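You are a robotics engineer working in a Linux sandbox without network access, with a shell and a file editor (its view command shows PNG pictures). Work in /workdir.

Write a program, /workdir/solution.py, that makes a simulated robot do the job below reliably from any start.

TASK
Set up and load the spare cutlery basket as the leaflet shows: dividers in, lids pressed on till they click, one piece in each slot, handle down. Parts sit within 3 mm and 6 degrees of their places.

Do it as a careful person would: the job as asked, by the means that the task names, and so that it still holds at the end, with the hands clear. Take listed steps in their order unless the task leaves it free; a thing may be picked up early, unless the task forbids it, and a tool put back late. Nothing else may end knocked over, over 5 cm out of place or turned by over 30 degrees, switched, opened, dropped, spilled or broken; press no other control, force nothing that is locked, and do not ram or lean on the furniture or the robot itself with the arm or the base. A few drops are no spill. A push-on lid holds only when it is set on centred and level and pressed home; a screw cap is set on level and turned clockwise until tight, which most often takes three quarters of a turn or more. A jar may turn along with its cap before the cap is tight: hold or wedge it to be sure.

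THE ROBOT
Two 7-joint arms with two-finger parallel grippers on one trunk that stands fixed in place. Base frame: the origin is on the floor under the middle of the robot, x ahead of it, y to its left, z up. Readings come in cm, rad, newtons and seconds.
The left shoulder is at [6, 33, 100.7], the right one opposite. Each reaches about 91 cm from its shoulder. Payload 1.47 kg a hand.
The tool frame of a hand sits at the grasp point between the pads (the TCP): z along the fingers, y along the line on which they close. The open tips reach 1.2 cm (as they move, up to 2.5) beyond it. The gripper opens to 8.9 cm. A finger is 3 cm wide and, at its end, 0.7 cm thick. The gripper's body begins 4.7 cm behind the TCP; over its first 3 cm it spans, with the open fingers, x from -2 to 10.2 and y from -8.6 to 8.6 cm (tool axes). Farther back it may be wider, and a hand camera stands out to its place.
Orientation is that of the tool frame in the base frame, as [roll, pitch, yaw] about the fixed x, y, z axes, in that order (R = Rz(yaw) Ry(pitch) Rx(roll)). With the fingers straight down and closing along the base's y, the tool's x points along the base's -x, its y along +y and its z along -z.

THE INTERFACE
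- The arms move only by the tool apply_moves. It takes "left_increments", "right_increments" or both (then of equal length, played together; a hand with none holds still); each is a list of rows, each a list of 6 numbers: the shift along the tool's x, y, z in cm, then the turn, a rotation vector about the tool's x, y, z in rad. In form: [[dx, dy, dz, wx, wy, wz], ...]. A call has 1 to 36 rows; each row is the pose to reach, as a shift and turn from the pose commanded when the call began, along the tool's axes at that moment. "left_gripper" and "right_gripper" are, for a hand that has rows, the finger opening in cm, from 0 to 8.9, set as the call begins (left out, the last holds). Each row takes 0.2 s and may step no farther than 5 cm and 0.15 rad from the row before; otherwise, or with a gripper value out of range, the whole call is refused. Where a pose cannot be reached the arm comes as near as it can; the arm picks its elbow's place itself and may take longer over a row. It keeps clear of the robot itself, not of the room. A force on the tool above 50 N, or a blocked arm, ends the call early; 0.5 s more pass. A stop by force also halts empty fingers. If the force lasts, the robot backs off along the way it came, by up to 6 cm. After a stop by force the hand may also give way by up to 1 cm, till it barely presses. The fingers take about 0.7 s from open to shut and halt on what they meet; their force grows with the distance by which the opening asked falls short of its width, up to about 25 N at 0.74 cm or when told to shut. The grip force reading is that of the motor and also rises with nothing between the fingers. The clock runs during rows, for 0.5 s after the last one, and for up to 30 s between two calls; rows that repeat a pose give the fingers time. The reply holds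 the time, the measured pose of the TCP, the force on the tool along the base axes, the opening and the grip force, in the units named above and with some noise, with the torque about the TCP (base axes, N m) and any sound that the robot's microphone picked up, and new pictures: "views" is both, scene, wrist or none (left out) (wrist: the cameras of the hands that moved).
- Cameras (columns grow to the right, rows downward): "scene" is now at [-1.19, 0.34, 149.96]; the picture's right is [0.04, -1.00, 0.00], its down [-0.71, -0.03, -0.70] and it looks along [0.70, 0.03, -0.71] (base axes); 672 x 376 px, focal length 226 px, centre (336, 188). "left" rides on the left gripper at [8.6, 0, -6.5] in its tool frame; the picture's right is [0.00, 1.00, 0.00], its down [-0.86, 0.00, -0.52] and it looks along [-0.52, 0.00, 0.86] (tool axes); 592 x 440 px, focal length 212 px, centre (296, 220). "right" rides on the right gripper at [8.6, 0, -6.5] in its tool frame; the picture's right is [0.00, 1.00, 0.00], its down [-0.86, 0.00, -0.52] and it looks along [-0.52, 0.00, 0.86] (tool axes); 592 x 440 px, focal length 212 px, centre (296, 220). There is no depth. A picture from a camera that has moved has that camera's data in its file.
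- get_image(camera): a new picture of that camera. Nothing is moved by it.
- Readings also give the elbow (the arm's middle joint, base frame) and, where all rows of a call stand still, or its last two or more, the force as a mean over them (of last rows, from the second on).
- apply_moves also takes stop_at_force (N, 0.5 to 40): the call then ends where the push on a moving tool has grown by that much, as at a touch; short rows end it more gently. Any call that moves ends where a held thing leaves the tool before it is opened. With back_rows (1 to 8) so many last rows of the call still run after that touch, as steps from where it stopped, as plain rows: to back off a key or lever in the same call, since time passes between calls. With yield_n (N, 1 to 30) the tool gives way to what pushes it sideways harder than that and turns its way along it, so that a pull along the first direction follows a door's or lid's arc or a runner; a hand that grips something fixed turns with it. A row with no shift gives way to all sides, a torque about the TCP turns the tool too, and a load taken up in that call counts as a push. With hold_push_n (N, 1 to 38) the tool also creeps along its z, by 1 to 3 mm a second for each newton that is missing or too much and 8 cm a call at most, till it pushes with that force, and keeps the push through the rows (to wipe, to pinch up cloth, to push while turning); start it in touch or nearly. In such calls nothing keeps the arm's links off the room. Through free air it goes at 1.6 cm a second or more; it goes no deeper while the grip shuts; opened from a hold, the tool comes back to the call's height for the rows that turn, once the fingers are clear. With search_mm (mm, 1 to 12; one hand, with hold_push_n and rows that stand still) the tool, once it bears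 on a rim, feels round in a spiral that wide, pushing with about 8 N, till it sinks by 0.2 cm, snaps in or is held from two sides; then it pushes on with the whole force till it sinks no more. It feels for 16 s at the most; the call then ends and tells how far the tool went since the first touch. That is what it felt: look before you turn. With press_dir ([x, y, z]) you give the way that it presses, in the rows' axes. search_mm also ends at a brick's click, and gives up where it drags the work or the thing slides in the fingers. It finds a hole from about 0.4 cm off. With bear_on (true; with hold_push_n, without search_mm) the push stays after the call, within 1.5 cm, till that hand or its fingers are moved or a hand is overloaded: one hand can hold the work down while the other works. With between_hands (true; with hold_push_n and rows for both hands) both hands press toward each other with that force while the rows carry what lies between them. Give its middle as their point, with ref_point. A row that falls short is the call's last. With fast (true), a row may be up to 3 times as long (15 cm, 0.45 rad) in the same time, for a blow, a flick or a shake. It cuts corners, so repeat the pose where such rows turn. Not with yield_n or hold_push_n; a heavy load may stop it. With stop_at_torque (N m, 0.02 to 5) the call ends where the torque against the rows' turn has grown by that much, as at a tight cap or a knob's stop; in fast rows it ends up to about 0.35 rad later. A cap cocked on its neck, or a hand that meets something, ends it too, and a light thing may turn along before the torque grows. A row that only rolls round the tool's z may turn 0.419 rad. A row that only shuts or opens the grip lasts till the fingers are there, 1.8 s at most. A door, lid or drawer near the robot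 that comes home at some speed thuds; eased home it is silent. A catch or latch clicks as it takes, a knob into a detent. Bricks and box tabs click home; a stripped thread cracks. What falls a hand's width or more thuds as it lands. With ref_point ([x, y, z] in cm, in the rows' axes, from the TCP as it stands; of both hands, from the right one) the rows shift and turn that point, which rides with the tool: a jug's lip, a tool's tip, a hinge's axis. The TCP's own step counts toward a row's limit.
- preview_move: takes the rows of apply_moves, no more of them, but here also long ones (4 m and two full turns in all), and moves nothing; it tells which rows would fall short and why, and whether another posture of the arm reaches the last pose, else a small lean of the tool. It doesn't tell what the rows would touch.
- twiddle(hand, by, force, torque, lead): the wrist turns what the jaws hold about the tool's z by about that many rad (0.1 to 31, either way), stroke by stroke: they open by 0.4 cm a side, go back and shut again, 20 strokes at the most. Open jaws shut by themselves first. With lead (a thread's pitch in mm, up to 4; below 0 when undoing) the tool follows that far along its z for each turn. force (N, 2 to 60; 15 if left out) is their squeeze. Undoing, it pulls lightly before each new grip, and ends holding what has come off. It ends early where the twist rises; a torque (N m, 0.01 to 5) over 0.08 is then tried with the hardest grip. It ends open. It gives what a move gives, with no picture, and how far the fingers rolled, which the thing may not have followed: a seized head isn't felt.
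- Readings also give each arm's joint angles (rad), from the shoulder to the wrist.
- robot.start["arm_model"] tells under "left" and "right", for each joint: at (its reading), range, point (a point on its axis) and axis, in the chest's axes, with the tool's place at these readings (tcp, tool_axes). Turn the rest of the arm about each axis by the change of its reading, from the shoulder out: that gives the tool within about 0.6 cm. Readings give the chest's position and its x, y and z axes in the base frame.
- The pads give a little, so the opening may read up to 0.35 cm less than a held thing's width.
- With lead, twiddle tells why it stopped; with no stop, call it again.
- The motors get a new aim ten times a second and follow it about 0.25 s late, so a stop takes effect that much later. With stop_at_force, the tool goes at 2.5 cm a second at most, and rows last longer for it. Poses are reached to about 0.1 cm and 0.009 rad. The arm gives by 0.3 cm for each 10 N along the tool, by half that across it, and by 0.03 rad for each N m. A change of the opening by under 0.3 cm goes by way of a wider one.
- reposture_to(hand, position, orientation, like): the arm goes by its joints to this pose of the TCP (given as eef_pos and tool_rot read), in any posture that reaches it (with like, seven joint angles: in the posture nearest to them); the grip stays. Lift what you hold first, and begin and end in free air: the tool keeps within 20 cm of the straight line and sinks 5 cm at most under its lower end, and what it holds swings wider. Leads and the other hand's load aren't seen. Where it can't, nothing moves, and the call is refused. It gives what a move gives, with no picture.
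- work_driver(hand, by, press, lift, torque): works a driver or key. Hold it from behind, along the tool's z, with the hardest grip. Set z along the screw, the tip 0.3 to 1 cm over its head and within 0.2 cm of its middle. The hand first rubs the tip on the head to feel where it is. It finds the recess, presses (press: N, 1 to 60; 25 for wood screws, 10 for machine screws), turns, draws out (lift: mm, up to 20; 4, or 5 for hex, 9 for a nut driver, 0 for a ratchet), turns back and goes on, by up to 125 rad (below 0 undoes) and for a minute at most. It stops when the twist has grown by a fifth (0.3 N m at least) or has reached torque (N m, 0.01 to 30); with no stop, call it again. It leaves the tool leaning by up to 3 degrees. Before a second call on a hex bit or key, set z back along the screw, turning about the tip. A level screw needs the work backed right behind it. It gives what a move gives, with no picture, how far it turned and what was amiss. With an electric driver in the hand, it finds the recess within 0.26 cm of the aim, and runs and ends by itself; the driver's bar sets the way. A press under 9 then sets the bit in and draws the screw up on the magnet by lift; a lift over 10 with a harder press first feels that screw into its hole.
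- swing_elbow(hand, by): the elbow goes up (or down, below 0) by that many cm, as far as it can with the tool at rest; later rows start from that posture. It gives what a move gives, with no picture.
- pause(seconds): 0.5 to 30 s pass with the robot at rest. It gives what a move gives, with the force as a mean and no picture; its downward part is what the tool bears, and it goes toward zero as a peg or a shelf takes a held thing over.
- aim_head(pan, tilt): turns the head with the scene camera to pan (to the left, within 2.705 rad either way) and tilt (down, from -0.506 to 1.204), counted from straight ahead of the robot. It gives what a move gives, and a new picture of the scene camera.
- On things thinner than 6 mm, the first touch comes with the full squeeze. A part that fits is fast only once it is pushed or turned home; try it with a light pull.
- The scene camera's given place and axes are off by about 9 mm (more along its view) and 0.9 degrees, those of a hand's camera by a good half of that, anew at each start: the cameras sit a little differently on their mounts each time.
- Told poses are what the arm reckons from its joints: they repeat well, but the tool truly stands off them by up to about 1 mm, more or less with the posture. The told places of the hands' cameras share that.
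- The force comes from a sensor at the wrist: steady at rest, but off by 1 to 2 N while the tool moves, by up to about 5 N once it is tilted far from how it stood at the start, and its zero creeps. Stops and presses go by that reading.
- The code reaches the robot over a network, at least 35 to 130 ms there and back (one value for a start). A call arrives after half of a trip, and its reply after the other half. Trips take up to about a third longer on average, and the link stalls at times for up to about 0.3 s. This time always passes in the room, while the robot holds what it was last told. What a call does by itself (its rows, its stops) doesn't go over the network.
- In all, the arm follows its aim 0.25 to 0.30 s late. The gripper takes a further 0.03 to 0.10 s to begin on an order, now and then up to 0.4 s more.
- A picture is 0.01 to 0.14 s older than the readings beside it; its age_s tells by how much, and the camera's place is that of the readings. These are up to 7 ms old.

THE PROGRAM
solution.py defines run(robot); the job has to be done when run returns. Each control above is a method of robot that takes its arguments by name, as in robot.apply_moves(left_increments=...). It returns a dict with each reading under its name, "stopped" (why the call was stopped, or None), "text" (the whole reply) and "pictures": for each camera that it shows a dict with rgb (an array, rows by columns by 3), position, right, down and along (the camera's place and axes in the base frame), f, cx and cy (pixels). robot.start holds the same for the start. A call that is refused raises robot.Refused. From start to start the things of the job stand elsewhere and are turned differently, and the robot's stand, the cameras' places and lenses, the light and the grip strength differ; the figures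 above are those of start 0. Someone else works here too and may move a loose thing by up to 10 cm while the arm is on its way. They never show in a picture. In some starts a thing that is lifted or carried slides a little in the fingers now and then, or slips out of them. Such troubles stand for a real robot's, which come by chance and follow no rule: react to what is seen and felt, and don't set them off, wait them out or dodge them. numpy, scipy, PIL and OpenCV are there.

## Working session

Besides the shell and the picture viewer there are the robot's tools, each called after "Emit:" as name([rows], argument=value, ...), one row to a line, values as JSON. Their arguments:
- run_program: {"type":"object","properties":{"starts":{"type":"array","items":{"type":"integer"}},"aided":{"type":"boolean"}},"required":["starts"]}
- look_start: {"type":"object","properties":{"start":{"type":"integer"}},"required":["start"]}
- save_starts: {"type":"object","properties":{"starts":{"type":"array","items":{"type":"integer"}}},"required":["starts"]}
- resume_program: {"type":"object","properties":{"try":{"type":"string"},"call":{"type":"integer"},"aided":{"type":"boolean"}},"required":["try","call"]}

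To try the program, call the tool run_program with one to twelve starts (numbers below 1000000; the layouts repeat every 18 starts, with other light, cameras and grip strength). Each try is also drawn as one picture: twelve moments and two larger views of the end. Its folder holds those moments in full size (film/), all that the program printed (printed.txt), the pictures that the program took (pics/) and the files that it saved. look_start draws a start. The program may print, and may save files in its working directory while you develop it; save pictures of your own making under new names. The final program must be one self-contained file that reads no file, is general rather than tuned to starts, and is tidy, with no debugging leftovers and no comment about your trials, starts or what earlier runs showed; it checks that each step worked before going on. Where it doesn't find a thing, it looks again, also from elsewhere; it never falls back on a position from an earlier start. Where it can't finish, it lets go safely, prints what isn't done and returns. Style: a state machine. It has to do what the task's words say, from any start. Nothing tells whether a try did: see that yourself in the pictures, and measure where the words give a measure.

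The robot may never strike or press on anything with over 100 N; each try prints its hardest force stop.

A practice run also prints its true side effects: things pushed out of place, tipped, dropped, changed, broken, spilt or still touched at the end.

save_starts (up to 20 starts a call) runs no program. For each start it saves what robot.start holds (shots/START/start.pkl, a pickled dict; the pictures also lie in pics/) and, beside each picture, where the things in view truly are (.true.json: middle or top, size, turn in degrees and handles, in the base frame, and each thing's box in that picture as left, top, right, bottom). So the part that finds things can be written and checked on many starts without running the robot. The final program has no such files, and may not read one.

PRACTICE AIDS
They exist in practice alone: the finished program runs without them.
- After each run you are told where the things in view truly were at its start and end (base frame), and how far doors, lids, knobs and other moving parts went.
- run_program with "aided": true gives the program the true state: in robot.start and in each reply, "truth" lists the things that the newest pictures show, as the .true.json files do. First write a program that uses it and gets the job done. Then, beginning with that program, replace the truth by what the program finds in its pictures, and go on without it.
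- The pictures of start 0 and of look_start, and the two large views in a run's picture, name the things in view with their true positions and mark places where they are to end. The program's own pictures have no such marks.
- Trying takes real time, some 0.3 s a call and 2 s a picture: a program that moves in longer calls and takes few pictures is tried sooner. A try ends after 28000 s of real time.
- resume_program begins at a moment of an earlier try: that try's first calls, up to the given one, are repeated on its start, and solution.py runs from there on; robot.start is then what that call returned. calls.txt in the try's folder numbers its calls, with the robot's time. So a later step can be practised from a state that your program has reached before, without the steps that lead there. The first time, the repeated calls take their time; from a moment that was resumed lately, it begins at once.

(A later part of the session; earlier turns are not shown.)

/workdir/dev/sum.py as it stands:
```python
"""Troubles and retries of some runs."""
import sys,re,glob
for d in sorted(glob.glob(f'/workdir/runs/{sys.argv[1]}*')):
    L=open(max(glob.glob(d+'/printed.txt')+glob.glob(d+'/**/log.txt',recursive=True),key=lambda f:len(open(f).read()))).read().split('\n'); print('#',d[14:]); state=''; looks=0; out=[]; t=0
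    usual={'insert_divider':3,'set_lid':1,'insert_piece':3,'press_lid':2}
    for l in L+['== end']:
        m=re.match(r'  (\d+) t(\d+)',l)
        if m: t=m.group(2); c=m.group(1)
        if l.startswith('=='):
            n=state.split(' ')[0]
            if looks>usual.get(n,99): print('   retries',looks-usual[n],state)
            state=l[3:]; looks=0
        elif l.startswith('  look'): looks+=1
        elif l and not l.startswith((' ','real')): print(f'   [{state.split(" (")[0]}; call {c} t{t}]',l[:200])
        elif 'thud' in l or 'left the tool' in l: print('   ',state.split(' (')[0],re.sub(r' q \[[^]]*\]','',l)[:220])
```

Emit:
run_program(starts=[36,37,38,39,40,41,42,43,44,45,46,47], aided=true)

```text
start 36: the program ran to its end; ended at 675 s after 272 calls; force stops 0; side effects: none; picture: runs/017_start36/film.png
truly, at the start (base frame, cm): basket divider middle [63.0, -0.3, 78.4], turned -90.0 degrees; basket divider middle [63.0, -5.5, 78.4], turned -90.0 degrees; basket divider middle [63.0, -10.7, 78.4], turned -90.0 degrees; dinner fork middle [78.3, 36.0, 76.2], turned -90.0 degrees; dinner fork middle [78.3, 31.6, 76.2], turned -90.0 degrees; dinner fork middle [78.3, 27.2, 76.2], turned -90.0 degrees; soup spoon middle [78.0, 22.4, 76.1], turned -90.0 degrees; soup spoon middle [78.0, 17.3, 76.1], turned -90.0 degrees; soup spoon middle [78.0, 12.2, 76.1], turned -90.0 degrees; cake fork middle [76.1, -23.8, 76.2], turned -90.0 degrees; cake fork middle [76.1, -28.2, 76.2], turned -90.0 degrees; cake fork middle [76.1, -32.6, 76.2], turned -90.0 degrees; coffee spoon middle [75.9, -37.1, 76.2], turned -90.0 degrees; coffee spoon middle [75.9, -41.5, 76.2], turned -90.0 degrees; coffee spoon middle [75.9, -45.9, 76.2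], turned -90.0 degrees; slotted lid middle [60.2, 40.5, 75.7], turned -130.0 degrees
truly, at the end (base frame, cm): basket divider middle [79.3, -1.4, 78.8], turned -90.0 degrees; basket divider middle [79.3, -7.4, 78.8], turned -90.0 degrees; basket divider middle [61.9, -13.4, 76.8], turned -90.0 degrees; dinner fork middle [78.3, 36.0, 76.2], turned -90.0 degrees; dinner fork middle [78.3, 31.6, 76.2], turned -90.0 degrees; dinner fork middle [78.3, 27.2, 76.2], turned -90.0 degrees; soup spoon middle [78.0, 22.4, 76.1], turned -90.0 degrees; soup spoon middle [78.0, 17.3, 76.1], turned -90.0 degrees; soup spoon middle [78.0, 12.2, 76.1], turned -90.0 degrees; cake fork middle [76.1, -23.8, 76.2], turned -90.0 degrees; cake fork middle [76.1, -28.2, 76.2], turned -90.0 degrees; cake fork middle [76.1, -32.6, 76.2], turned -90.0 degrees; coffee spoon middle [75.9, -37.1, 76.2], turned -90.0 degrees; coffee spoon middle [75.9, -41.5, 76.2], turned -90.0 degrees; coffee spoon middle [75.9, -45.9, 76.2], turned -90.0 degrees; slotted lid middle [60.2, 40.5, 75.7], turned -130.0 degrees
37 pick divider 1: the part slipped out of the fingers
92 pick divider 3: the part slipped out of the fingers
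121 choose divider 3: no loose divider is to be seen
151 choose divider 3: no loose divider is to be seen
181 choose divider 3: no loose divider is to be seen
211 choose divider 3: no loose divider is to be seen
241 choose divider 3: no loose divider is to be seen
271 choose divider 3: no loose divider is to be seen
271 finish Not done: divider 3, lid 1, lid 2, lid 3, lid 4, dinner fork 1, dinner fork 2, dinner fork 3, soup spoon 1, so

start 37: the program ran to its end; ended at 1063 s after 569 calls; force stops 0; side effects: none; picture: runs/017_start37/film.png
truly, at the start (base frame, cm): basket divider middle [53.0, 4.7, 78.4], turned -90.0 degrees; basket divider middle [53.0, -0.5, 78.4], turned -90.0 degrees; basket divider middle [53.0, -5.7, 78.4], turned -90.0 degrees; dinner fork middle [68.3, 41.0, 76.2], turned -90.0 degrees; dinner fork middle [68.3, 36.6, 76.2], turned -90.0 degrees; dinner fork middle [68.3, 32.2, 76.2], turned -90.0 degrees; soup spoon middle [68.0, 27.4, 76.1], turned -90.0 degrees; soup spoon middle [68.0, 22.3, 76.1], turned -90.0 degrees; soup spoon middle [68.0, 17.2, 76.1], turned -90.0 degrees; cake fork middle [66.1, -18.8, 76.2], turned -90.0 degrees; cake fork middle [66.1, -23.2, 76.2], turned -90.0 degrees; cake fork middle [66.1, -27.6, 76.2], turned -90.0 degrees; coffee spoon middle [65.9, -32.1, 76.2], turned -90.0 degrees; coffee spoon middle [65.9, -36.5, 76.2], turned -90.0 degrees; coffee spoon middle [65.9, -40.9, 76.2], turned -90.0 degrees; slotted lid middle [50.5, 35.0, 75.9], turned 3.0 degrees
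truly, at the end (base frame, cm): basket divider middle [69.5, 3.7, 78.8], turned -90.0 degrees; basket divider middle [69.5, -2.3, 78.8], turned -90.0 degrees; basket divider middle [69.5, -8.4, 78.8], turned -90.0 degrees; dinner fork middle [72.8, 6.7, 85.0], turned -89.0 degrees; dinner fork middle [69.4, 6.8, 85.0], turned -90.0 degrees; dinner fork middle [66.1, 6.8, 85.0], turned -90.0 degrees; soup spoon middle [73.0, 0.7, 84.7], turned -89.0 degrees; soup spoon middle [69.7, 0.7, 84.7], turned -90.0 degrees; soup spoon middle [66.3, 0.8, 84.7], turned -90.0 degrees; cake fork middle [66.0, -5.3, 82.8], turned -90.0 degrees; cake fork middle [72.7, -5.3, 82.8], turned -90.0 degrees; cake fork middle [69.4, -5.3, 82.8], turned -88.0 degrees; coffee spoon middle [72.8, -11.4, 82.6], turned -90.0 degrees; coffee spoon middle [69.4, -11.4, 82.6], turned -88.0 degrees; coffee spoon middle [66.1, -11.4, 82.6], turned -90.0 degrees; slotted lid middle [69.4, 6.7, 83.7], turned -90.0 degrees
417 choose cake fork 3: there is no way to take a cake fork
567 finish The basket is set up and loaded.

start 38: the program ran to its end; ended at 1104 s after 590 calls; force stops 0; side effects: none; picture: runs/017_start38/film.png
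truly, at the start (base frame, cm): basket divider middle [48.0, 9.7, 78.4], turned -90.0 degrees; basket divider middle [48.0, 4.5, 78.4], turned -90.0 degrees; basket divider middle [48.0, -0.7, 78.4], turned -90.0 degrees; dinner fork middle [63.3, 46.0, 76.2], turned -90.0 degrees; dinner fork middle [63.3, 41.6, 76.2], turned -90.0 degrees; dinner fork middle [63.3, 37.2, 76.2], turned -90.0 degrees; soup spoon middle [63.0, 32.4, 76.1], turned -90.0 degrees; soup spoon middle [63.0, 27.3, 76.1], turned -90.0 degrees; soup spoon middle [63.0, 22.2, 76.1], turned -90.0 degrees; cake fork middle [61.1, -13.8, 76.2], turned -90.0 degrees; cake fork middle [61.1, -18.2, 76.2], turned -90.0 degrees; cake fork middle [61.1, -22.6, 76.2], turned -90.0 degrees; coffee spoon middle [60.9, -27.1, 76.2], turned -90.0 degrees; coffee spoon middle [60.9, -31.5, 76.2], turned -90.0 degrees; coffee spoon middle [60.9, -35.9, 76.2], turned -90.0 degrees; slotted lid middle [45.1, 49.3, 75.9], turned 159.0 degrees
truly, at the end (base frame, cm): basket divider middle [64.5, 8.5, 78.8], turned -90.0 degrees; basket divider middle [64.5, 2.5, 78.8], turned -90.0 degrees; basket divider middle [64.4, -3.5, 78.8], turned -90.0 degrees; dinner fork middle [67.7, 11.6, 85.0], turned -90.0 degrees; dinner fork middle [64.4, 11.6, 85.0], turned -90.0 degrees; dinner fork middle [61.1, 11.6, 85.0], turned -90.0 degrees; soup spoon middle [67.9, 5.6, 84.7], turned -90.0 degrees; soup spoon middle [64.6, 5.6, 84.7], turned -90.0 degrees; soup spoon middle [61.3, 5.6, 84.7], turned -90.0 degrees; cake fork middle [61.0, -0.3, 82.8], turned -90.0 degrees; cake fork middle [67.6, -0.5, 82.8], turned -90.0 degrees; cake fork middle [64.4, -0.5, 82.8], turned -90.0 degrees; coffee spoon middle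 [67.6, -6.5, 82.6], turned -90.0 degrees; coffee spoon middle [64.4, -6.5, 82.6], turned -90.0 degrees; coffee spoon middle [61.1, -6.4, 82.6], turned -90.0 degrees; slotted lid middle [64.4, 11.5, 83.8], turned 90.0 degrees
49 pick divider 2: the divider is not where it was
441 choose cake fork 3: there is no way to take a cake fork
588 finish The basket is set up and loaded.

start 39: the program ran to its end; ended at 488 s after 229 calls; force stops 0; side effects: none; picture: runs/017_start39/film.png
truly, at the start (base frame, cm): basket divider middle [48.0, -5.3, 78.4], turned -90.0 degrees; basket divider middle [48.0, -10.5, 78.4], turned -90.0 degrees; basket divider middle [48.0, -15.7, 78.4], turned -90.0 degrees; dinner fork middle [63.3, 31.0, 76.2], turned -90.0 degrees; dinner fork middle [63.3, 26.6, 76.2], turned -90.0 degrees; dinner fork middle [63.3, 22.2, 76.2], turned -90.0 degrees; soup spoon middle [63.0, 17.4, 76.1], turned -90.0 degrees; soup spoon middle [63.0, 12.3, 76.1], turned -90.0 degrees; soup spoon middle [63.0, 7.2, 76.1], turned -90.0 degrees; cake fork middle [61.1, -28.8, 76.2], turned -90.0 degrees; cake fork middle [61.1, -33.2, 76.2], turned -90.0 degrees; cake fork middle [61.1, -37.6, 76.2], turned -90.0 degrees; coffee spoon middle [60.9, -42.1, 76.2], turned -90.0 degrees; coffee spoon middle [60.9, -46.5, 76.2], turned -90.0 degrees; coffee spoon middle [60.9, -50.9, 76.2], turned -90.0 degrees; slotted lid middle [45.5, 25.0, 75.9], turned 3.0 degrees
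truly, at the end (base frame, cm): basket divider middle [64.3, -6.2, 78.8], turned -90.0 degrees; basket divider middle [64.3, -12.2, 78.8], turned -90.0 degrees; basket divider middle [64.3, -18.2, 78.8], turned -90.0 degrees; dinner fork middle [63.3, 31.0, 76.2], turned -90.0 degrees; dinner fork middle [63.3, 26.6, 76.2], turned -90.0 degrees; dinner fork middle [63.3, 22.2, 76.2], turned -90.0 degrees; soup spoon middle [63.0, 17.4, 76.1], turned -90.0 degrees; soup spoon middle [63.0, 12.3, 76.1], turned -90.0 degrees; soup spoon middle [63.0, 7.2, 76.1], turned -90.0 degrees; cake fork middle [61.1, -28.8, 76.2], turned -90.0 degrees; cake fork middle [61.1, -33.2, 76.2], turned -90.0 degrees; cake fork middle [61.1, -37.6, 76.2], turned -90.0 degrees; coffee spoon middle [60.9, -42.1, 76.2], turned -90.0 degrees; coffee spoon middle [60.9, -46.5, 76.2], turned -90.0 degrees; coffee spoon middle [60.9, -50.9, 76.2], turned -90.0 degrees; slotted lid middle [45.5, 25.0, 75.9], turned 3.0 degrees
23 calibrate divider 1: the left camera's pictures of the basket do not agree
37 calibrate divider 1: the left camera's pictures of the basket do not agree
110 pick lid 1: the lid is not where it was
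130 pick lid 1: the lid is not where it was
150 pick lid 1: the lid is not where it was
169 pick lid 1: the lid is not where it was
188 pick lid 1: the lid is not where it was
208 pick lid 1: the lid is not where it was
227 pick lid 1: the lid is not where it was
227 finish Not done: lid 1, lid 2, lid 3, lid 4, dinner fork 1, dinner fork 2, dinner fork 3, soup spoon 1, soup spoon 2,

start 40: the program ran to its end; ended at 1437 s after 749 calls; force stops 0; side effects: none; picture: runs/017_start40/film.png
truly, at the start (base frame, cm): basket divider middle [63.0, -0.3, 78.4], turned -90.0 degrees; basket divider middle [63.0, -5.5, 78.4], turned -90.0 degrees; basket divider middle [63.0, -10.7, 78.4], turned -90.0 degrees; dinner fork middle [78.3, 36.0, 76.2], turned -90.0 degrees; dinner fork middle [78.3, 31.6, 76.2], turned -90.0 degrees; dinner fork middle [78.3, 27.2, 76.2], turned -90.0 degrees; soup spoon middle [78.0, 22.4, 76.1], turned -90.0 degrees; soup spoon middle [78.0, 17.3, 76.1], turned -90.0 degrees; soup spoon middle [78.0, 12.2, 76.1], turned -90.0 degrees; cake fork middle [76.1, -23.8, 76.2], turned -90.0 degrees; cake fork middle [76.1, -28.2, 76.2], turned -90.0 degrees; cake fork middle [76.1, -32.6, 76.2], turned -90.0 degrees; coffee spoon middle [75.9, -37.1, 76.2], turned -90.0 degrees; coffee spoon middle [75.9, -41.5, 76.2], turned -90.0 degrees; coffee spoon middle [75.9, -45.9, 76.2], turned -90.0 degrees; slotted lid middle [61.9, 37.8, 75.9], turned 161.0 degrees
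truly, at the end (base frame, cm): basket divider middle [79.4, -1.3, 78.8], turned -90.0 degrees; basket divider middle [79.4, -7.4, 78.8], turned -90.0 degrees; basket divider middle [79.4, -13.3, 78.8], turned -90.0 degrees; dinner fork middle [82.8, 1.7, 85.0], turned -90.0 degrees; dinner fork middle [79.4, 1.7, 85.0], turned -90.0 degrees; dinner fork middle [76.1, 1.7, 85.0], turned -90.0 degrees; soup spoon middle [83.0, -4.3, 84.7], turned -89.0 degrees; soup spoon middle [79.7, -4.4, 84.7], turned -90.0 degrees; soup spoon middle [76.3, -4.4, 84.7], turned -90.0 degrees; cake fork middle [76.2, -10.4, 82.8], turned -90.0 degrees; coffee spoon middle [82.8, -16.3, 82.6], turned -88.0 degrees; coffee spoon middle [79.4, -16.3, 82.6], turned -89.0 degrees; coffee spoon middle [76.2, -16.3, 82.6], turned -89.0 degrees; slotted lid middle [79.4, 1.6, 83.7], turned 90.0 degrees; slotted lid middle [79.5, -4.4, 83.8], turned 90.0 degrees; slotted lid middle [79.5, -10.4, 83.8], turned 90.0 degrees
606 insert_piece coffee spoon 2: the handle does not go into its slot
662 insert_piece coffee spoon 2: the handle does not go into its slot
748 finish The basket is set up and loaded.

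start 41: the program ran to its end; ended at 742 s after 344 calls; force stops 0; side effects: none; picture: runs/017_start41/film.png
truly, at the start (base frame, cm): basket divider middle [48.0, 9.7, 78.4], turned -90.0 degrees; basket divider middle [48.0, 4.5, 78.4], turned -90.0 degrees; basket divider middle [48.0, -0.7, 78.4], turned -90.0 degrees; dinner fork middle [63.3, 46.0, 76.2], turned -90.0 degrees; dinner fork middle [63.3, 41.6, 76.2], turned -90.0 degrees; dinner fork middle [63.3, 37.2, 76.2], turned -90.0 degrees; soup spoon middle [63.0, 32.4, 76.1], turned -90.0 degrees; soup spoon middle [63.0, 27.3, 76.1], turned -90.0 degrees; soup spoon middle [63.0, 22.2, 76.1], turned -90.0 degrees; cake fork middle [61.1, -13.8, 76.2], turned -90.0 degrees; cake fork middle [61.1, -18.2, 76.2], turned -90.0 degrees; cake fork middle [61.1, -22.6, 76.2], turned -90.0 degrees; coffee spoon middle [60.9, -27.1, 76.2], turned -90.0 degrees; coffee spoon middle [60.9, -31.5, 76.2], turned -90.0 degrees; coffee spoon middle [60.9, -35.9, 76.2], turned -90.0 degrees; slotted lid middle [43.2, 48.1, 75.9], turned 180.0 degrees
truly, at the end (base frame, cm): dinner fork middle [63.3, 46.0, 76.2], turned -90.0 degrees; dinner fork middle [63.3, 41.6, 76.2], turned -90.0 degrees; dinner fork middle [63.3, 37.2, 76.2], turned -90.0 degrees; soup spoon middle [63.0, 32.4, 76.1], turned -90.0 degrees; soup spoon middle [63.0, 27.3, 76.1], turned -90.0 degrees; soup spoon middle [63.0, 22.2, 76.1], turned -90.0 degrees; cake fork middle [61.1, -13.8, 76.2], turned -90.0 degrees; cake fork middle [61.1, -18.2, 76.2], turned -90.0 degrees; cake fork middle [61.1, -22.6, 76.2], turned -90.0 degrees; coffee spoon middle [60.9, -27.1, 76.2], turned -90.0 degrees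; coffee spoon middle [60.9, -31.5, 76.2], turned -90.0 degrees; coffee spoon middle [60.9, -35.9, 76.2], turned -90.0 degrees; slotted lid middle [64.3, 11.6, 83.7], turned -90.0 degrees; slotted lid middle [64.3, 5.6, 83.7], turned -90.0 degrees; slotted lid middle [64.3, -0.4, 83.7], turned 90.0 degrees; slotted lid middle [45.1, -39.3, 75.9], turned -122.0 degrees
104 press_lid lid 1: the left arm was stopped: stopped in row 3 (left hand): the held thing left the tool; the commanded pos
129 set_lid lid 2: the part slipped out of the fingers
181 pick lid 3: the part slipped out of the fingers
222 pick lid 4: the right arm was stopped: stopped (right hand): the arm was blocked (forearm on something outside); th
243 pick lid 4: the right arm was stopped: stopped (right hand): the arm was blocked (forearm on something outside); th
263 pick lid 4: the right arm was stopped: stopped (right hand): the arm was blocked (forearm on something outside); th
283 pick lid 4: the right arm was stopped: stopped (right hand): the arm was blocked (forearm on something outside); th
303 pick lid 4: the right arm was stopped: stopped (right hand): the arm was blocked (forearm on something outside); th
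323 pick lid 4: the right arm was stopped: stopped (right hand): the arm was blocked (forearm on something outside); th
343 pick lid 4: the right arm was stopped: stopped (right hand): the arm was blocked (forearm on something outside); th
343 finish Not done: lid 4, dinner fork 1, dinner fork 2, dinner fork 3, soup spoon 1, soup spoon 2, soup spoon 3, cake f

start 42: the program ran to its end; ended at 1152 s after 620 calls; force stops 0; side effects: none; picture: runs/017_start42/film.png
truly, at the start (base frame, cm): basket divider middle [43.0, -0.3, 78.4], turned -90.0 degrees; basket divider middle [43.0, -5.5, 78.4], turned -90.0 degrees; basket divider middle [43.0, -10.7, 78.4], turned -90.0 degrees; dinner fork middle [58.3, 36.0, 76.2], turned -90.0 degrees; dinner fork middle [58.3, 31.6, 76.2], turned -90.0 degrees; dinner fork middle [58.3, 27.2, 76.2], turned -90.0 degrees; soup spoon middle [58.0, 22.4, 76.1], turned -90.0 degrees; soup spoon middle [58.0, 17.3, 76.1], turned -90.0 degrees; soup spoon middle [58.0, 12.2, 76.1], turned -90.0 degrees; cake fork middle [56.1, -23.8, 76.2], turned -90.0 degrees; cake fork middle [56.1, -28.2, 76.2], turned -90.0 degrees; cake fork middle [56.1, -32.6, 76.2], turned -90.0 degrees; coffee spoon middle [55.9, -37.1, 76.2], turned -90.0 degrees; coffee spoon middle [55.9, -41.5, 76.2], turned -90.0 degrees; coffee spoon middle [55.9, -45.9, 76.2], turned -90.0 degrees; slotted lid middle [42.8, 36.3, 75.9], turned 12.0 degrees
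truly, at the end (base frame, cm): basket divider middle [59.6, 4.5, 78.8], turned -92.0 degrees; basket divider middle [59.3, -1.5, 78.8], turned -92.0 degrees; basket divider middle [59.2, -7.5, 78.8], turned -92.0 degrees; dinner fork middle [63.0, 7.4, 85.0], turned -92.0 degrees; dinner fork middle [59.6, 7.5, 85.0], turned -92.0 degrees; dinner fork middle [56.3, 7.6, 85.0], turned -92.0 degrees; soup spoon middle [62.9, 1.2, 84.7], turned -92.0 degrees; soup spoon middle [59.6, 1.4, 84.7], turned -93.0 degrees; soup spoon middle [56.3, 1.5, 84.7], turned -90.0 degrees; cake fork middle [55.8, -4.3, 82.8], turned -92.0 degrees; cake fork middle [62.5, -4.6, 82.8], turned -92.0 degrees; cake fork middle [59.2, -4.6, 82.8], turned -92.0 degrees; coffee spoon middle [62.4, -10.6, 82.6], turned -92.0 degrees; coffee spoon middle [59.1, -10.4, 82.6], turned -92.0 degrees; coffee spoon middle [55.8, -10.4, 82.6], turned -92.0 degrees; slotted lid middle [59.6, 7.4, 83.7], turned -92.0 degrees
401 hand_over cake fork 2: the part slipped out of the fingers
481 insert_piece cake fork 3: reposture_to was refused: it found no way there; nothing moved
618 finish The basket is set up and loaded.

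start 43: the program ran to its end; ended at 1108 s after 592 calls; force stops 0; side effects: none; picture: runs/017_start43/film.png
truly, at the start (base frame, cm): basket divider middle [53.0, -0.3, 78.4], turned -90.0 degrees; basket divider middle [53.0, -5.5, 78.4], turned -90.0 degrees; basket divider middle [53.0, -10.7, 78.4], turned -90.0 degrees; dinner fork middle [68.3, 36.0, 76.2], turned -90.0 degrees; dinner fork middle [68.3, 31.6, 76.2], turned -90.0 degrees; dinner fork middle [68.3, 27.2, 76.2], turned -90.0 degrees; soup spoon middle [68.0, 22.4, 76.1], turned -90.0 degrees; soup spoon middle [68.0, 17.3, 76.1], turned -90.0 degrees; soup spoon middle [68.0, 12.2, 76.1], turned -90.0 degrees; cake fork middle [66.1, -23.8, 76.2], turned -90.0 degrees; cake fork middle [66.1, -28.2, 76.2], turned -90.0 degrees; cake fork middle [66.1, -32.6, 76.2], turned -90.0 degrees; coffee spoon middle [65.9, -37.1, 76.2], turned -90.0 degrees; coffee spoon middle [65.9, -41.5, 76.2], turned -90.0 degrees; coffee spoon middle [65.9, -45.9, 76.2], turned -90.0 degrees; slotted lid middle [62.9, 48.4, 75.1], turned -127.0 degrees
truly, at the end (base frame, cm): basket divider middle [69.5, -1.3, 78.8], turned -90.0 degrees; basket divider middle [69.5, -7.4, 78.8], turned -90.0 degrees; basket divider middle [69.5, -13.3, 78.8], turned -90.0 degrees; dinner fork middle [72.7, 1.7, 85.0], turned -89.0 degrees; dinner fork middle [69.4, 1.6, 85.0], turned -88.0 degrees; dinner fork middle [66.1, 1.7, 85.0], turned -90.0 degrees; soup spoon middle [72.9, -4.3, 84.7], turned -90.0 degrees; soup spoon middle [69.5, -4.4, 84.7], turned -90.0 degrees; soup spoon middle [66.3, -4.4, 84.7], turned -90.0 degrees; cake fork middle [72.7, -10.4, 82.8], turned -90.0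 degrees; cake fork middle [69.4, -10.4, 82.8], turned -90.0 degrees; cake fork middle [66.0, -10.4, 82.8], turned -90.0 degrees; coffee spoon middle [72.7, -16.3, 82.6], turned -90.0 degrees; coffee spoon middle [69.4, -16.3, 82.6], turned -90.0 degrees; coffee spoon middle [66.2, -16.4, 82.6], turned -90.0 degrees; slotted lid middle [69.4, 1.6, 83.7], turned -90.0 degrees
23 calibrate divider 1: the left camera's pictures of the basket do not agree
37 calibrate divider 1: the left camera's pictures of the basket do not agree
589 finish The basket is set up and loaded.

start 44: the program ran to its end; ended at 448 s after 176 calls; force stops 0; side effects: cb divider0 is still touched; cb divider1 is still touched; picture: runs/017_start44/film.png
truly, at the start (base frame, cm): basket divider middle [48.0, -10.3, 78.4], turned -90.0 degrees; basket divider middle [48.0, -15.5, 78.4], turned -90.0 degrees; basket divider middle [48.0, -20.7, 78.4], turned -90.0 degrees; dinner fork middle [63.3, 26.0, 76.2], turned -90.0 degrees; dinner fork middle [63.3, 21.6, 76.2], turned -90.0 degrees; dinner fork middle [63.3, 17.2, 76.2], turned -90.0 degrees; soup spoon middle [63.0, 12.4, 76.1], turned -90.0 degrees; soup spoon middle [63.0, 7.3, 76.1], turned -90.0 degrees; soup spoon middle [63.0, 2.2, 76.1], turned -90.0 degrees; cake fork middle [61.1, -33.8, 76.2], turned -90.0 degrees; cake fork middle [61.1, -38.2, 76.2], turned -90.0 degrees; cake fork middle [61.1, -42.6, 76.2], turned -90.0 degrees; coffee spoon middle [60.9, -47.1, 76.2], turned -90.0 degrees; coffee spoon middle [60.9, -51.5, 76.2], turned -90.0 degrees; coffee spoon middle [60.9, -55.9, 76.2], turned -90.0 degrees; slotted lid middle [48.3, 28.3, 75.9], turned 174.0 degrees
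truly, at the end (base frame, cm): basket divider middle [37.8, -41.6, 101.6], turned -50.0 degrees; basket divider middle [35.5, -44.0, 101.6], turned -50.0 degrees; basket divider middle [48.0, -20.9, 78.4], turned -90.0 degrees; dinner fork middle [63.3, 26.0, 76.2], turned -90.0 degrees; dinner fork middle [63.3, 21.6, 76.2], turned -90.0 degrees; dinner fork middle [63.3, 17.2, 76.2], turned -90.0 degrees; soup spoon middle [63.0, 12.4, 76.1], turned -90.0 degrees; soup spoon middle [63.0, 7.3, 76.1], turned -90.0 degrees; soup spoon middle [63.0, 2.2, 76.1], turned -90.0 degrees; cake fork middle [61.1, -33.8, 76.2], turned -90.0 degrees; cake fork middle [61.1, -38.2, 76.2], turned -90.0 degrees; cake fork middle [61.1, -42.6, 76.2], turned -90.0 degrees; coffee spoon middle [60.9, -47.1, 76.2], turned -90.0 degrees; coffee spoon middle [60.9, -51.5, 76.2], turned -90.0 degrees; coffee spoon middle [60.9, -55.9, 76.2], turned -90.0 degrees; slotted lid middle [48.3, 28.3, 75.9], turned 174.0 degrees
42 insert_divider divider 1: the part slipped out of the fingers
64 pick divider 1: the fingers did not get hold of the divider
86 pick divider 1: the fingers did not get hold of the divider
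108 pick divider 1: the fingers did not get hold of the divider
130 pick divider 1: the fingers did not get hold of the divider
152 pick divider 1: the fingers did not get hold of the divider
174 pick divider 1: the fingers did not get hold of the divider
174 finish Not done: divider 1, divider 2, divider 3, lid 1, lid 2, lid 3, lid 4, dinner fork 1, dinner fork 2, dinner fo

start 45: the program ran to its end; ended at 264 s after 132 calls; force stops 0; side effects: none; picture: runs/017_start45/film.png
truly, at the start (base frame, cm): basket divider middle [58.0, 4.7, 78.4], turned -90.0 degrees; basket divider middle [58.0, -0.5, 78.4], turned -90.0 degrees; basket divider middle [58.0, -5.7, 78.4], turned -90.0 degrees; dinner fork middle [73.3, 41.0, 76.2], turned -90.0 degrees; dinner fork middle [73.3, 36.6, 76.2], turned -90.0 degrees; dinner fork middle [73.3, 32.2, 76.2], turned -90.0 degrees; soup spoon middle [73.0, 27.4, 76.1], turned -90.0 degrees; soup spoon middle [73.0, 22.3, 76.1], turned -90.0 degrees; soup spoon middle [73.0, 17.2, 76.1], turned -90.0 degrees; cake fork middle [71.1, -18.8, 76.2], turned -90.0 degrees; cake fork middle [71.1, -23.2, 76.2], turned -90.0 degrees; cake fork middle [71.1, -27.6, 76.2], turned -90.0 degrees; coffee spoon middle [70.9, -32.1, 76.2], turned -90.0 degrees; coffee spoon middle [70.9, -36.5, 76.2], turned -90.0 degrees; coffee spoon middle [70.9, -40.9, 76.2], turned -90.0 degrees; slotted lid middle [54.6, 43.3, 75.9], turned 130.0 degrees
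truly, at the end (base frame, cm): basket divider middle [60.6, 6.8, 76.1], turned 122.0 degrees; basket divider middle [58.0, -0.5, 78.4], turned -90.0 degrees; basket divider middle [58.0, -5.7, 78.4], turned -90.0 degrees; dinner fork middle [73.3, 41.0, 76.2], turned -90.0 degrees; dinner fork middle [73.3, 36.6, 76.2], turned -90.0 degrees; dinner fork middle [73.3, 32.2, 76.2], turned -90.0 degrees; soup spoon middle [73.0, 27.4, 76.1], turned -90.0 degrees; soup spoon middle [73.0, 22.3, 76.1], turned -90.0 degrees; soup spoon middle [73.0, 17.2, 76.1], turned -90.0 degrees; cake fork middle [71.1, -18.8, 76.2], turned -90.0 degrees; cake fork middle [71.1, -23.2, 76.2], turned -90.0 degrees; cake fork middle [71.1, -27.6, 76.2], turned -90.0 degrees; coffee spoon middle [70.9, -32.1, 76.2], turned -90.0 degrees; coffee spoon middle [70.9, -36.5, 76.2], turned -90.0 degrees; coffee spoon middle [70.9, -40.9, 76.2], turned -90.0 degrees; slotted lid middle [54.6, 43.3, 75.9], turned 130.0 degrees
37 pick divider 1: the part slipped out of the fingers
69 insert_divider divider 1: the divider sticks half way
80 insert_divider divider 1: the divider sticks half way
91 insert_divider divider 1: the divider sticks half way
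102 insert_divider divider 1: the divider sticks half way
113 insert_divider divider 1: the divider sticks half way
124 insert_divider divider 1: the divider sticks half way
124 finish Not done: divider 1, divider 2, divider 3, lid 1, lid 2, lid 3, lid 4, dinner fork 1, dinner fork 2, dinner fo

start 46: the program ran to its end; ended at 1596 s after 868 calls; force stops 0; side effects: none; picture: runs/017_start46/film.png
truly, at the start (base frame, cm): basket divider middle [48.0, -5.3, 78.4], turned -90.0 degrees; basket divider middle [48.0, -10.5, 78.4], turned -90.0 degrees; basket divider middle [48.0, -15.7, 78.4], turned -90.0 degrees; dinner fork middle [63.3, 31.0, 76.2], turned -90.0 degrees; dinner fork middle [63.3, 26.6, 76.2], turned -90.0 degrees; dinner fork middle [63.3, 22.2, 76.2], turned -90.0 degrees; soup spoon middle [63.0, 17.4, 76.1], turned -90.0 degrees; soup spoon middle [63.0, 12.3, 76.1], turned -90.0 degrees; soup spoon middle [63.0, 7.2, 76.1], turned -90.0 degrees; cake fork middle [61.1, -28.8, 76.2], turned -90.0 degrees; cake fork middle [61.1, -33.2, 76.2], turned -90.0 degrees; cake fork middle [61.1, -37.6, 76.2], turned -90.0 degrees; coffee spoon middle [60.9, -42.1, 76.2], turned -90.0 degrees; coffee spoon middle [60.9, -46.5, 76.2], turned -90.0 degrees; coffee spoon middle [60.9, -50.9, 76.2], turned -90.0 degrees; slotted lid middle [45.5, 25.0, 75.9], turned 3.0 degrees
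truly, at the end (base frame, cm): basket divider middle [64.5, -6.2, 78.8], turned -90.0 degrees; basket divider middle [64.5, -12.3, 78.8], turned -90.0 degrees; basket divider middle [64.4, -18.3, 78.8], turned -90.0 degrees; dinner fork middle [61.1, -3.1, 85.0], turned -90.0 degrees; dinner fork middle [67.6, -3.2, 85.0], turned -89.0 degrees; dinner fork middle [64.5, -3.1, 85.0], turned -90.0 degrees; soup spoon middle [67.9, -9.4, 84.7], turned -91.0 degrees; soup spoon middle [64.5, -9.2, 84.7], turned -90.0 degrees; soup spoon middle [61.3, -9.3, 84.7], turned -91.0 degrees; cake fork middle [67.5, -15.4, 82.8], turned -90.0 degrees; cake fork middle [64.2, -15.3, 82.8], turned -90.0 degrees; cake fork middle [61.1, -15.2, 82.8], turned -90.0 degrees; coffee spoon middle [67.6, -21.3, 82.6], turned -90.0 degrees; coffee spoon middle [64.3, -21.2, 82.6], turned -92.0 degrees; coffee spoon middle [61.1, -21.2, 82.6], turned -90.0 degrees; slotted lid middle [64.4, -3.2, 83.8], turned -90.0 degrees
111 set_lid lid 2: the part slipped out of the fingers
170 press_lid lid 3: the left arm was stopped: stopped in row 3 (left hand): the held thing left the tool; the commanded pos
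222 pick dinner fork 1: the part slipped out of the fingers
245 pick dinner fork 1: the fingers met something above the dinner fork
269 pick dinner fork 1: the fingers met something above the dinner fork
293 pick dinner fork 1: the fingers met something above the dinner fork
317 pick dinner fork 1: the fingers met something above the dinner fork
402 choose dinner fork 3: there is no way to take a dinner fork
423 pick dinner fork 3: the fingers met something above the dinner fork
445 pick dinner fork 3: the fingers met something above the dinner fork
778 insert_piece coffee spoon 2: the part slipped out of the fingers
865 finish The basket is set up and loaded.

start 47: the program ran to its end; ended at 1154 s after 630 calls; force stops 0; side effects: none; picture: runs/017_start47/film.png
truly, at the start (base frame, cm): basket divider middle [48.0, -5.3, 78.4], turned -90.0 degrees; basket divider middle [48.0, -10.5, 78.4], turned -90.0 degrees; basket divider middle [48.0, -15.7, 78.4], turned -90.0 degrees; dinner fork middle [63.3, 31.0, 76.2], turned -90.0 degrees; dinner fork middle [63.3, 26.6, 76.2], turned -90.0 degrees; dinner fork middle [63.3, 22.2, 76.2], turned -90.0 degrees; soup spoon middle [63.0, 17.4, 76.1], turned -90.0 degrees; soup spoon middle [63.0, 12.3, 76.1], turned -90.0 degrees; soup spoon middle [63.0, 7.2, 76.1], turned -90.0 degrees; cake fork middle [61.1, -28.8, 76.2], turned -90.0 degrees; cake fork middle [61.1, -33.2, 76.2], turned -90.0 degrees; cake fork middle [61.1, -37.6, 76.2], turned -90.0 degrees; coffee spoon middle [60.9, -42.1, 76.2], turned -90.0 degrees; coffee spoon middle [60.9, -46.5, 76.2], turned -90.0 degrees; coffee spoon middle [60.9, -50.9, 76.2], turned -90.0 degrees; slotted lid middle [44.2, 27.2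, 75.9], turned 47.0 degrees
truly, at the end (base frame, cm): basket divider middle [64.6, -6.4, 78.8], turned -90.0 degrees; basket divider middle [64.6, -12.4, 78.8], turned -90.0 degrees; basket divider middle [64.6, -18.4, 78.8], turned -90.0 degrees; dinner fork middle [67.7, -3.3, 85.0], turned -90.0 degrees; dinner fork middle [64.5, -3.4, 85.0], turned -94.0 degrees; dinner fork middle [61.1, -3.3, 85.0], turned -90.0 degrees; soup spoon middle [67.9, -9.4, 84.7], turned -90.0 degrees; soup spoon middle [64.6, -9.4, 84.7], turned -90.0 degrees; soup spoon middle [61.3, -9.4, 84.7], turned -90.0 degrees; cake fork middle [61.1, -15.3, 82.8], turned -90.0 degrees; cake fork middle [67.7, -15.5, 82.8], turned -89.0 degrees; cake fork middle [64.4, -15.4, 82.8], turned -90.0 degrees; coffee spoon middle [67.9, -21.3, 82.6], turned -90.0 degrees; coffee spoon middle [64.5, -21.3, 82.6], turned -90.0 degrees; coffee spoon middle [61.1, -21.4, 82.6], turned -89.0 degrees; slotted lid middle [64.4, -3.4, 83.7], turned -90.0 degrees
435 choose cake fork 3: there is no way to take a cake fork
514 hand_over coffee spoon 1: the part slipped out of the fingers
627 finish The basket is set up and loaded.
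```

```bash
cd /workdir && ls runs/017_start36 | head -30 && python3 dev/sum.py 017 | cut -c1-260 | grep -v "no loose divider" | head -120
```

```text
calls.txt
film
film.png
log.txt
pics
printed.txt
solution.py
state_0000_find_basket.pkl
state_0004_calibrate.pkl
state_0023_search.pkl
state_0030_choose.pkl
state_0030_pick.pkl
state_0037_recover.pkl
state_0039_find_basket.pkl
state_0042_inspect.pkl
state_0045_search.pkl
state_0052_choose.pkl
state_0052_pick.pkl
state_0060_insert_divider.pkl
state_0070_choose.pkl
state_0070_pick.pkl
state_0076_insert_divider.pkl
state_0086_choose.pkl
state_0086_pick.pkl
state_0092_recover.pkl
state_0094_find_basket.pkl
state_0097_inspect.pkl
state_0100_search.pkl
state_0107_choose.pkl
state_0107_search.pkl
# 017_start36
   [pick divider 1; call 37 t83] divider 1: the part slipped out of the fingers
   [pick divider 3; call 92 t188] divider 3: the part slipped out of the fingers
   [finish divider 3; call 270 t669] Not done: divider 3, lid 1, lid 2, lid 3, lid 4, dinner fork 1, dinner fork 2, dinner fork 3, soup spoon 1, soup spoon 2, soup spoon 3, cake fork 1, cake fork 2, cake fork 3, coffee spoon 1, coffee sp
# 017_start37
   [choose cake fork 3; call 416 t781] cake fork 3: there is no way to take a cake fork
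   [finish ; call 566 t1059] The basket is set up and loaded.
# 017_start38
   [pick divider 2; call 48 t108] divider 2: the divider is not where it was
   [choose cake fork 3; call 440 t833] cake fork 3: there is no way to take a cake fork
   [finish ; call 587 t1100] The basket is set up and loaded.
# 017_start39
   [calibrate divider 1; call 22 t50] divider 1: the left camera's pictures of the basket do not agree
   [calibrate divider 1; call 36 t85] divider 1: the left camera's pictures of the basket do not agree
   [pick lid 1; call 109 t228] lid 1: the lid is not where it was
   [pick lid 1; call 129 t272] lid 1: the lid is not where it was
   [pick lid 1; call 149 t316] lid 1: the lid is not where it was
   [pick lid 1; call 168 t357] lid 1: the lid is not where it was
   [pick lid 1; call 187 t400] lid 1: the lid is not where it was
   [pick lid 1; call 207 t443] lid 1: the lid is not where it was
   [pick lid 1; call 226 t484] lid 1: the lid is not where it was
   [finish lid 1; call 226 t484] Not done: lid 1, lid 2, lid 3, lid 4, dinner fork 1, dinner fork 2, dinner fork 3, soup spoon 1, soup spoon 2, soup spoon 3, cake fork 1, cake fork 2, cake fork 3, coffee spoon 1, coffee spoon 2, coff
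# 017_start40
   [insert_piece coffee spoon 2; call 606 t1166] coffee spoon 2: the handle does not go into its slot
   retries 3 insert_piece coffee spoon 2 (call 575, cpu 104, real 1367)
   [insert_piece coffee spoon 2; call 662 t1277] coffee spoon 2: the handle does not go into its slot
   retries 3 insert_piece coffee spoon 2 (call 631, cpu 112, real 1526)
   retries 1 insert_piece coffee spoon 2 (call 687, cpu 119, real 1677)
   [finish ; call 747 t1434] The basket is set up and loaded.
# 017_start41
    press_lid lid 1   104 t212 l app 4 [63.0, 11.72, 86.85] F [1.4, -0.1, 1.0] w 2.56 stopped in row 3 (left hand): the held thing left the tool; the commanded pose is now the measured one
   [press_lid lid 1; call 104 t212] lid 1: the left arm was stopped: stopped in row 3 (left hand): the held thing left the tool; the commanded pose is now the measured one
    set_lid lid 2   129 t258 r app 3 [47.29, 22.79, 84.5] F [0.1, -0.2, -1.2] w 0.0 stopped in row 1 (right hand): the held thing left the tool; the commanded pose is now the measured one
   [set_lid lid 2; call 129 t258] lid 2: the part slipped out of the fingers
   [pick lid 3; call 181 t363] lid 3: the part slipped out of the fingers
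   [pick lid 4; call 222 t444] lid 4: the right arm was stopped: stopped (right hand): the arm was blocked (forearm on something outside); the commanded pose is now the measured one
   [pick lid 4; call 243 t493] lid 4: the right arm was stopped: stopped (right hand): the arm was blocked (forearm on something outside); the commanded pose is now the measured one
   [pick lid 4; call 263 t543] lid 4: the right arm was stopped: stopped (right hand): the arm was blocked (forearm on something outside); the commanded pose is now the measured one
   [pick lid 4; call 283 t592] lid 4: the right arm was stopped: stopped (right hand): the arm was blocked (forearm on something outside); the commanded pose is now the measured one
   [pick lid 4; call 303 t642] lid 4: the right arm was stopped: stopped (right hand): the arm was blocked (forearm on something outside); the commanded pose is now the measured one
   [pick lid 4; call 323 t692] lid 4: the right arm was stopped: stopped (right hand): the arm was blocked (forearm on something outside); the commanded pose is now the measured one
   [pick lid 4; call 343 t740] lid 4: the right arm was stopped: stopped (right hand): the arm was blocked (forearm on something outside); the commanded pose is now the measured one
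   [finish lid 4; call 343 t740] Not done: lid 4, dinner fork 1, dinner fork 2, dinner fork 3, soup spoon 1, soup spoon 2, soup spoon 3, cake fork 1, cake fork 2, cake fork 3, coffee spoon 1, coffee spoon 2, coffee spoon 3
# 017_start42
    hand_over cake fork 2   401 t762 r app 5 [50.35, -23.47, 82.39] F [1.0, 0.1, 0.5] w 0.0 heard: pop, thud stopped in row 1 (right hand): the held thing left the tool; the commanded pose is now the measured one
   [hand_over cake fork 2; call 401 t762] cake fork 2: the part slipped out of the fingers
   [insert_piece cake fork 3; call 479 t902] cake fork 3: reposture_to was refused: it found no way there; nothing moved
   [finish ; call 617 t1147] The basket is set up and loaded.
# 017_start43
   [calibrate divider 1; call 22 t48] divider 1: the left camera's pictures of the basket do not agree
   [calibrate divider 1; call 36 t82] divider 1: the left camera's pictures of the basket do not agree
   retries 1 set_lid lid 4 (call 184, cpu 45, real 511)
   [finish ; call 588 t1103] The basket is set up and loaded.
# 017_start44
    insert_divider divider 1   42 t94 r app 7 [62.61, -11.36, 91.99] F [-0.1, -0.2, 0.5] w 0.0 heard: thud stopped in row 7 (right hand): the held thing left the tool; the commanded pose is now the measured one
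   [insert_divider divider 1; call 42 t94] divider 1: the part slipped out of the fingers
   [pick divider 1; call 64 t151] divider 1: the fingers did not get hold of the divider
   [pick divider 1; call 86 t209] divider 1: the fingers did not get hold of the divider
   [pick divider 1; call 108 t269] divider 1: the fingers did not get hold of the divider
   [pick divider 1; call 130 t326] divider 1: the fingers did not get hold of the divider
   [pick divider 1; call 152 t383] divider 1: the fingers did not get hold of the divider
   [pick divider 1; call 174 t443] divider 1: the fingers did not get hold of the divider
   [finish divider 1; call 174 t443] Not done: divider 1, divider 2, divider 3, lid 1, lid 2, lid 3, lid 4, dinner fork 1, dinner fork 2, dinner fork 3, soup spoon 1, soup spoon 2, soup spoon 3, cake fork 1, cake fork 2, cake fork 3, cof
# 017_start45
    pick divider 1   37 t83 l app 5 [57.49, 4.67, 88.16] F [0.0, 0.3, 0.9] w 0.0 stopped in row 5 (left hand): the held thing left the tool; the commanded pose is now the measured one
   [pick divider 1; call 37 t83] divider 1: the part slipped out of the fingers
   [insert_divider divider 1; call 69 t158] divider 1: the divider sticks half way
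   [insert_divider divider 1; call 80 t177] divider 1: the divider sticks half way
   [insert_divider divider 1; call 91 t196] divider 1: the divider sticks half way
   [insert_divider divider 1; call 102 t215] divider 1: the divider sticks half way
   [insert_divider divider 1; call 113 t233] divider 1: the divider sticks half way
   [insert_divider divider 1; call 124 t250] divider 1: the divider sticks half way
   [finish divider 1; call 124 t250] Not done: divider 1, divider 2, divider 3, lid 1, lid 2, lid 3, lid 4, dinner fork 1, dinner fork 2, dinner fork 3, soup spoon 1, soup spoon 2, soup spoon 3, cake fork 1, cake fork 2, cake fork 3, cof
# 017_start46
   retries 1 set_lid lid 1 (call 86, cpu 26, real 266)
    set_lid lid 2   111 t204 r rep  [53.31, -6.56, 94.41] F [0.6, -0.6, -0.4] w 0.0 heard: thud stopped (right hand): the held thing left the tool; the commanded pose is now the measured one
   [set_lid lid 2; call 111 t204] lid 2: the part slipped out of the fingers
    press_lid lid 3   170 t314 l app 4 [62.83, -15.55, 86.6] F [0.4, -0.1, 0.5] w 2.59 stopped in row 3 (left hand): the held thing left the tool; the commanded pose is now the measured one
   [press_lid lid 3; call 170 t314] lid 3: the left arm was stopped: stopped in row 3 (left hand): the held thing left the tool; the commanded pose is now the measured one
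   [pick dinner fork 1; call 222 t410] dinner fork 1: the part slipped out of the fingers
   [pick dinner fork 1; call 245 t453] dinner fork 1: the fingers met something above the dinner fork
   [pick dinner fork 1; call 269 t500] dinner fork 1: the fingers met something above the dinner fork
   [pick dinner fork 1; call 293 t545] dinner fork 1: the fingers met something above the dinner fork
   [pick dinner fork 1; call 317 t590] dinner fork 1: the fingers met something above the dinner fork
   retries 1 insert_piece dinner fork 2 (call 384, cpu 94, real 924)
   [choose dinner fork 3; call 401 t749] dinner fork 3: there is no way to take a dinner fork
   [pick dinner fork 3; call 423 t789] dinner fork 3: the fingers met something above the dinner fork
   [pick dinner fork 3; call 445 t835] dinner fork 3: the fingers met something above the dinner fork
    insert_piece coffee spoon 2   778 t1439 l rep  [42.05, -25.08, 88.79] F [-1.3, -1.1, -0.7] w 0.0 heard: thud stopped (left hand): the held thing left the tool; the commanded pose is now the measured one
   [insert_piece coffee spoon 2; call 778 t1439] coffee spoon 2: the part slipped out of the fingers
   [finish ; call 864 t1589] The basket is set up and loaded.
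# 017_start47
   retries 1 insert_piece dinner fork 3 (call 251, cpu 52, real 660)
   retries 1 insert_piece cake fork 2 (call 420, cpu 79, real 1021)
   [choose cake fork 3; call 434 t807] cake fork 3: there is no way to take a cake fork
    hand_over coffee spoon 1   514 t950 l rep  [48.1, -16.16, 84.38] F [-0.4, -0.3, 0.7] w 0.0 heard: thud
   [hand_over coffee spoon 1; call 514 t950] coffee spoon 1: the part slipped out of the fingers
   [finish ; call 626 t1148] The basket is set up and loaded.
```

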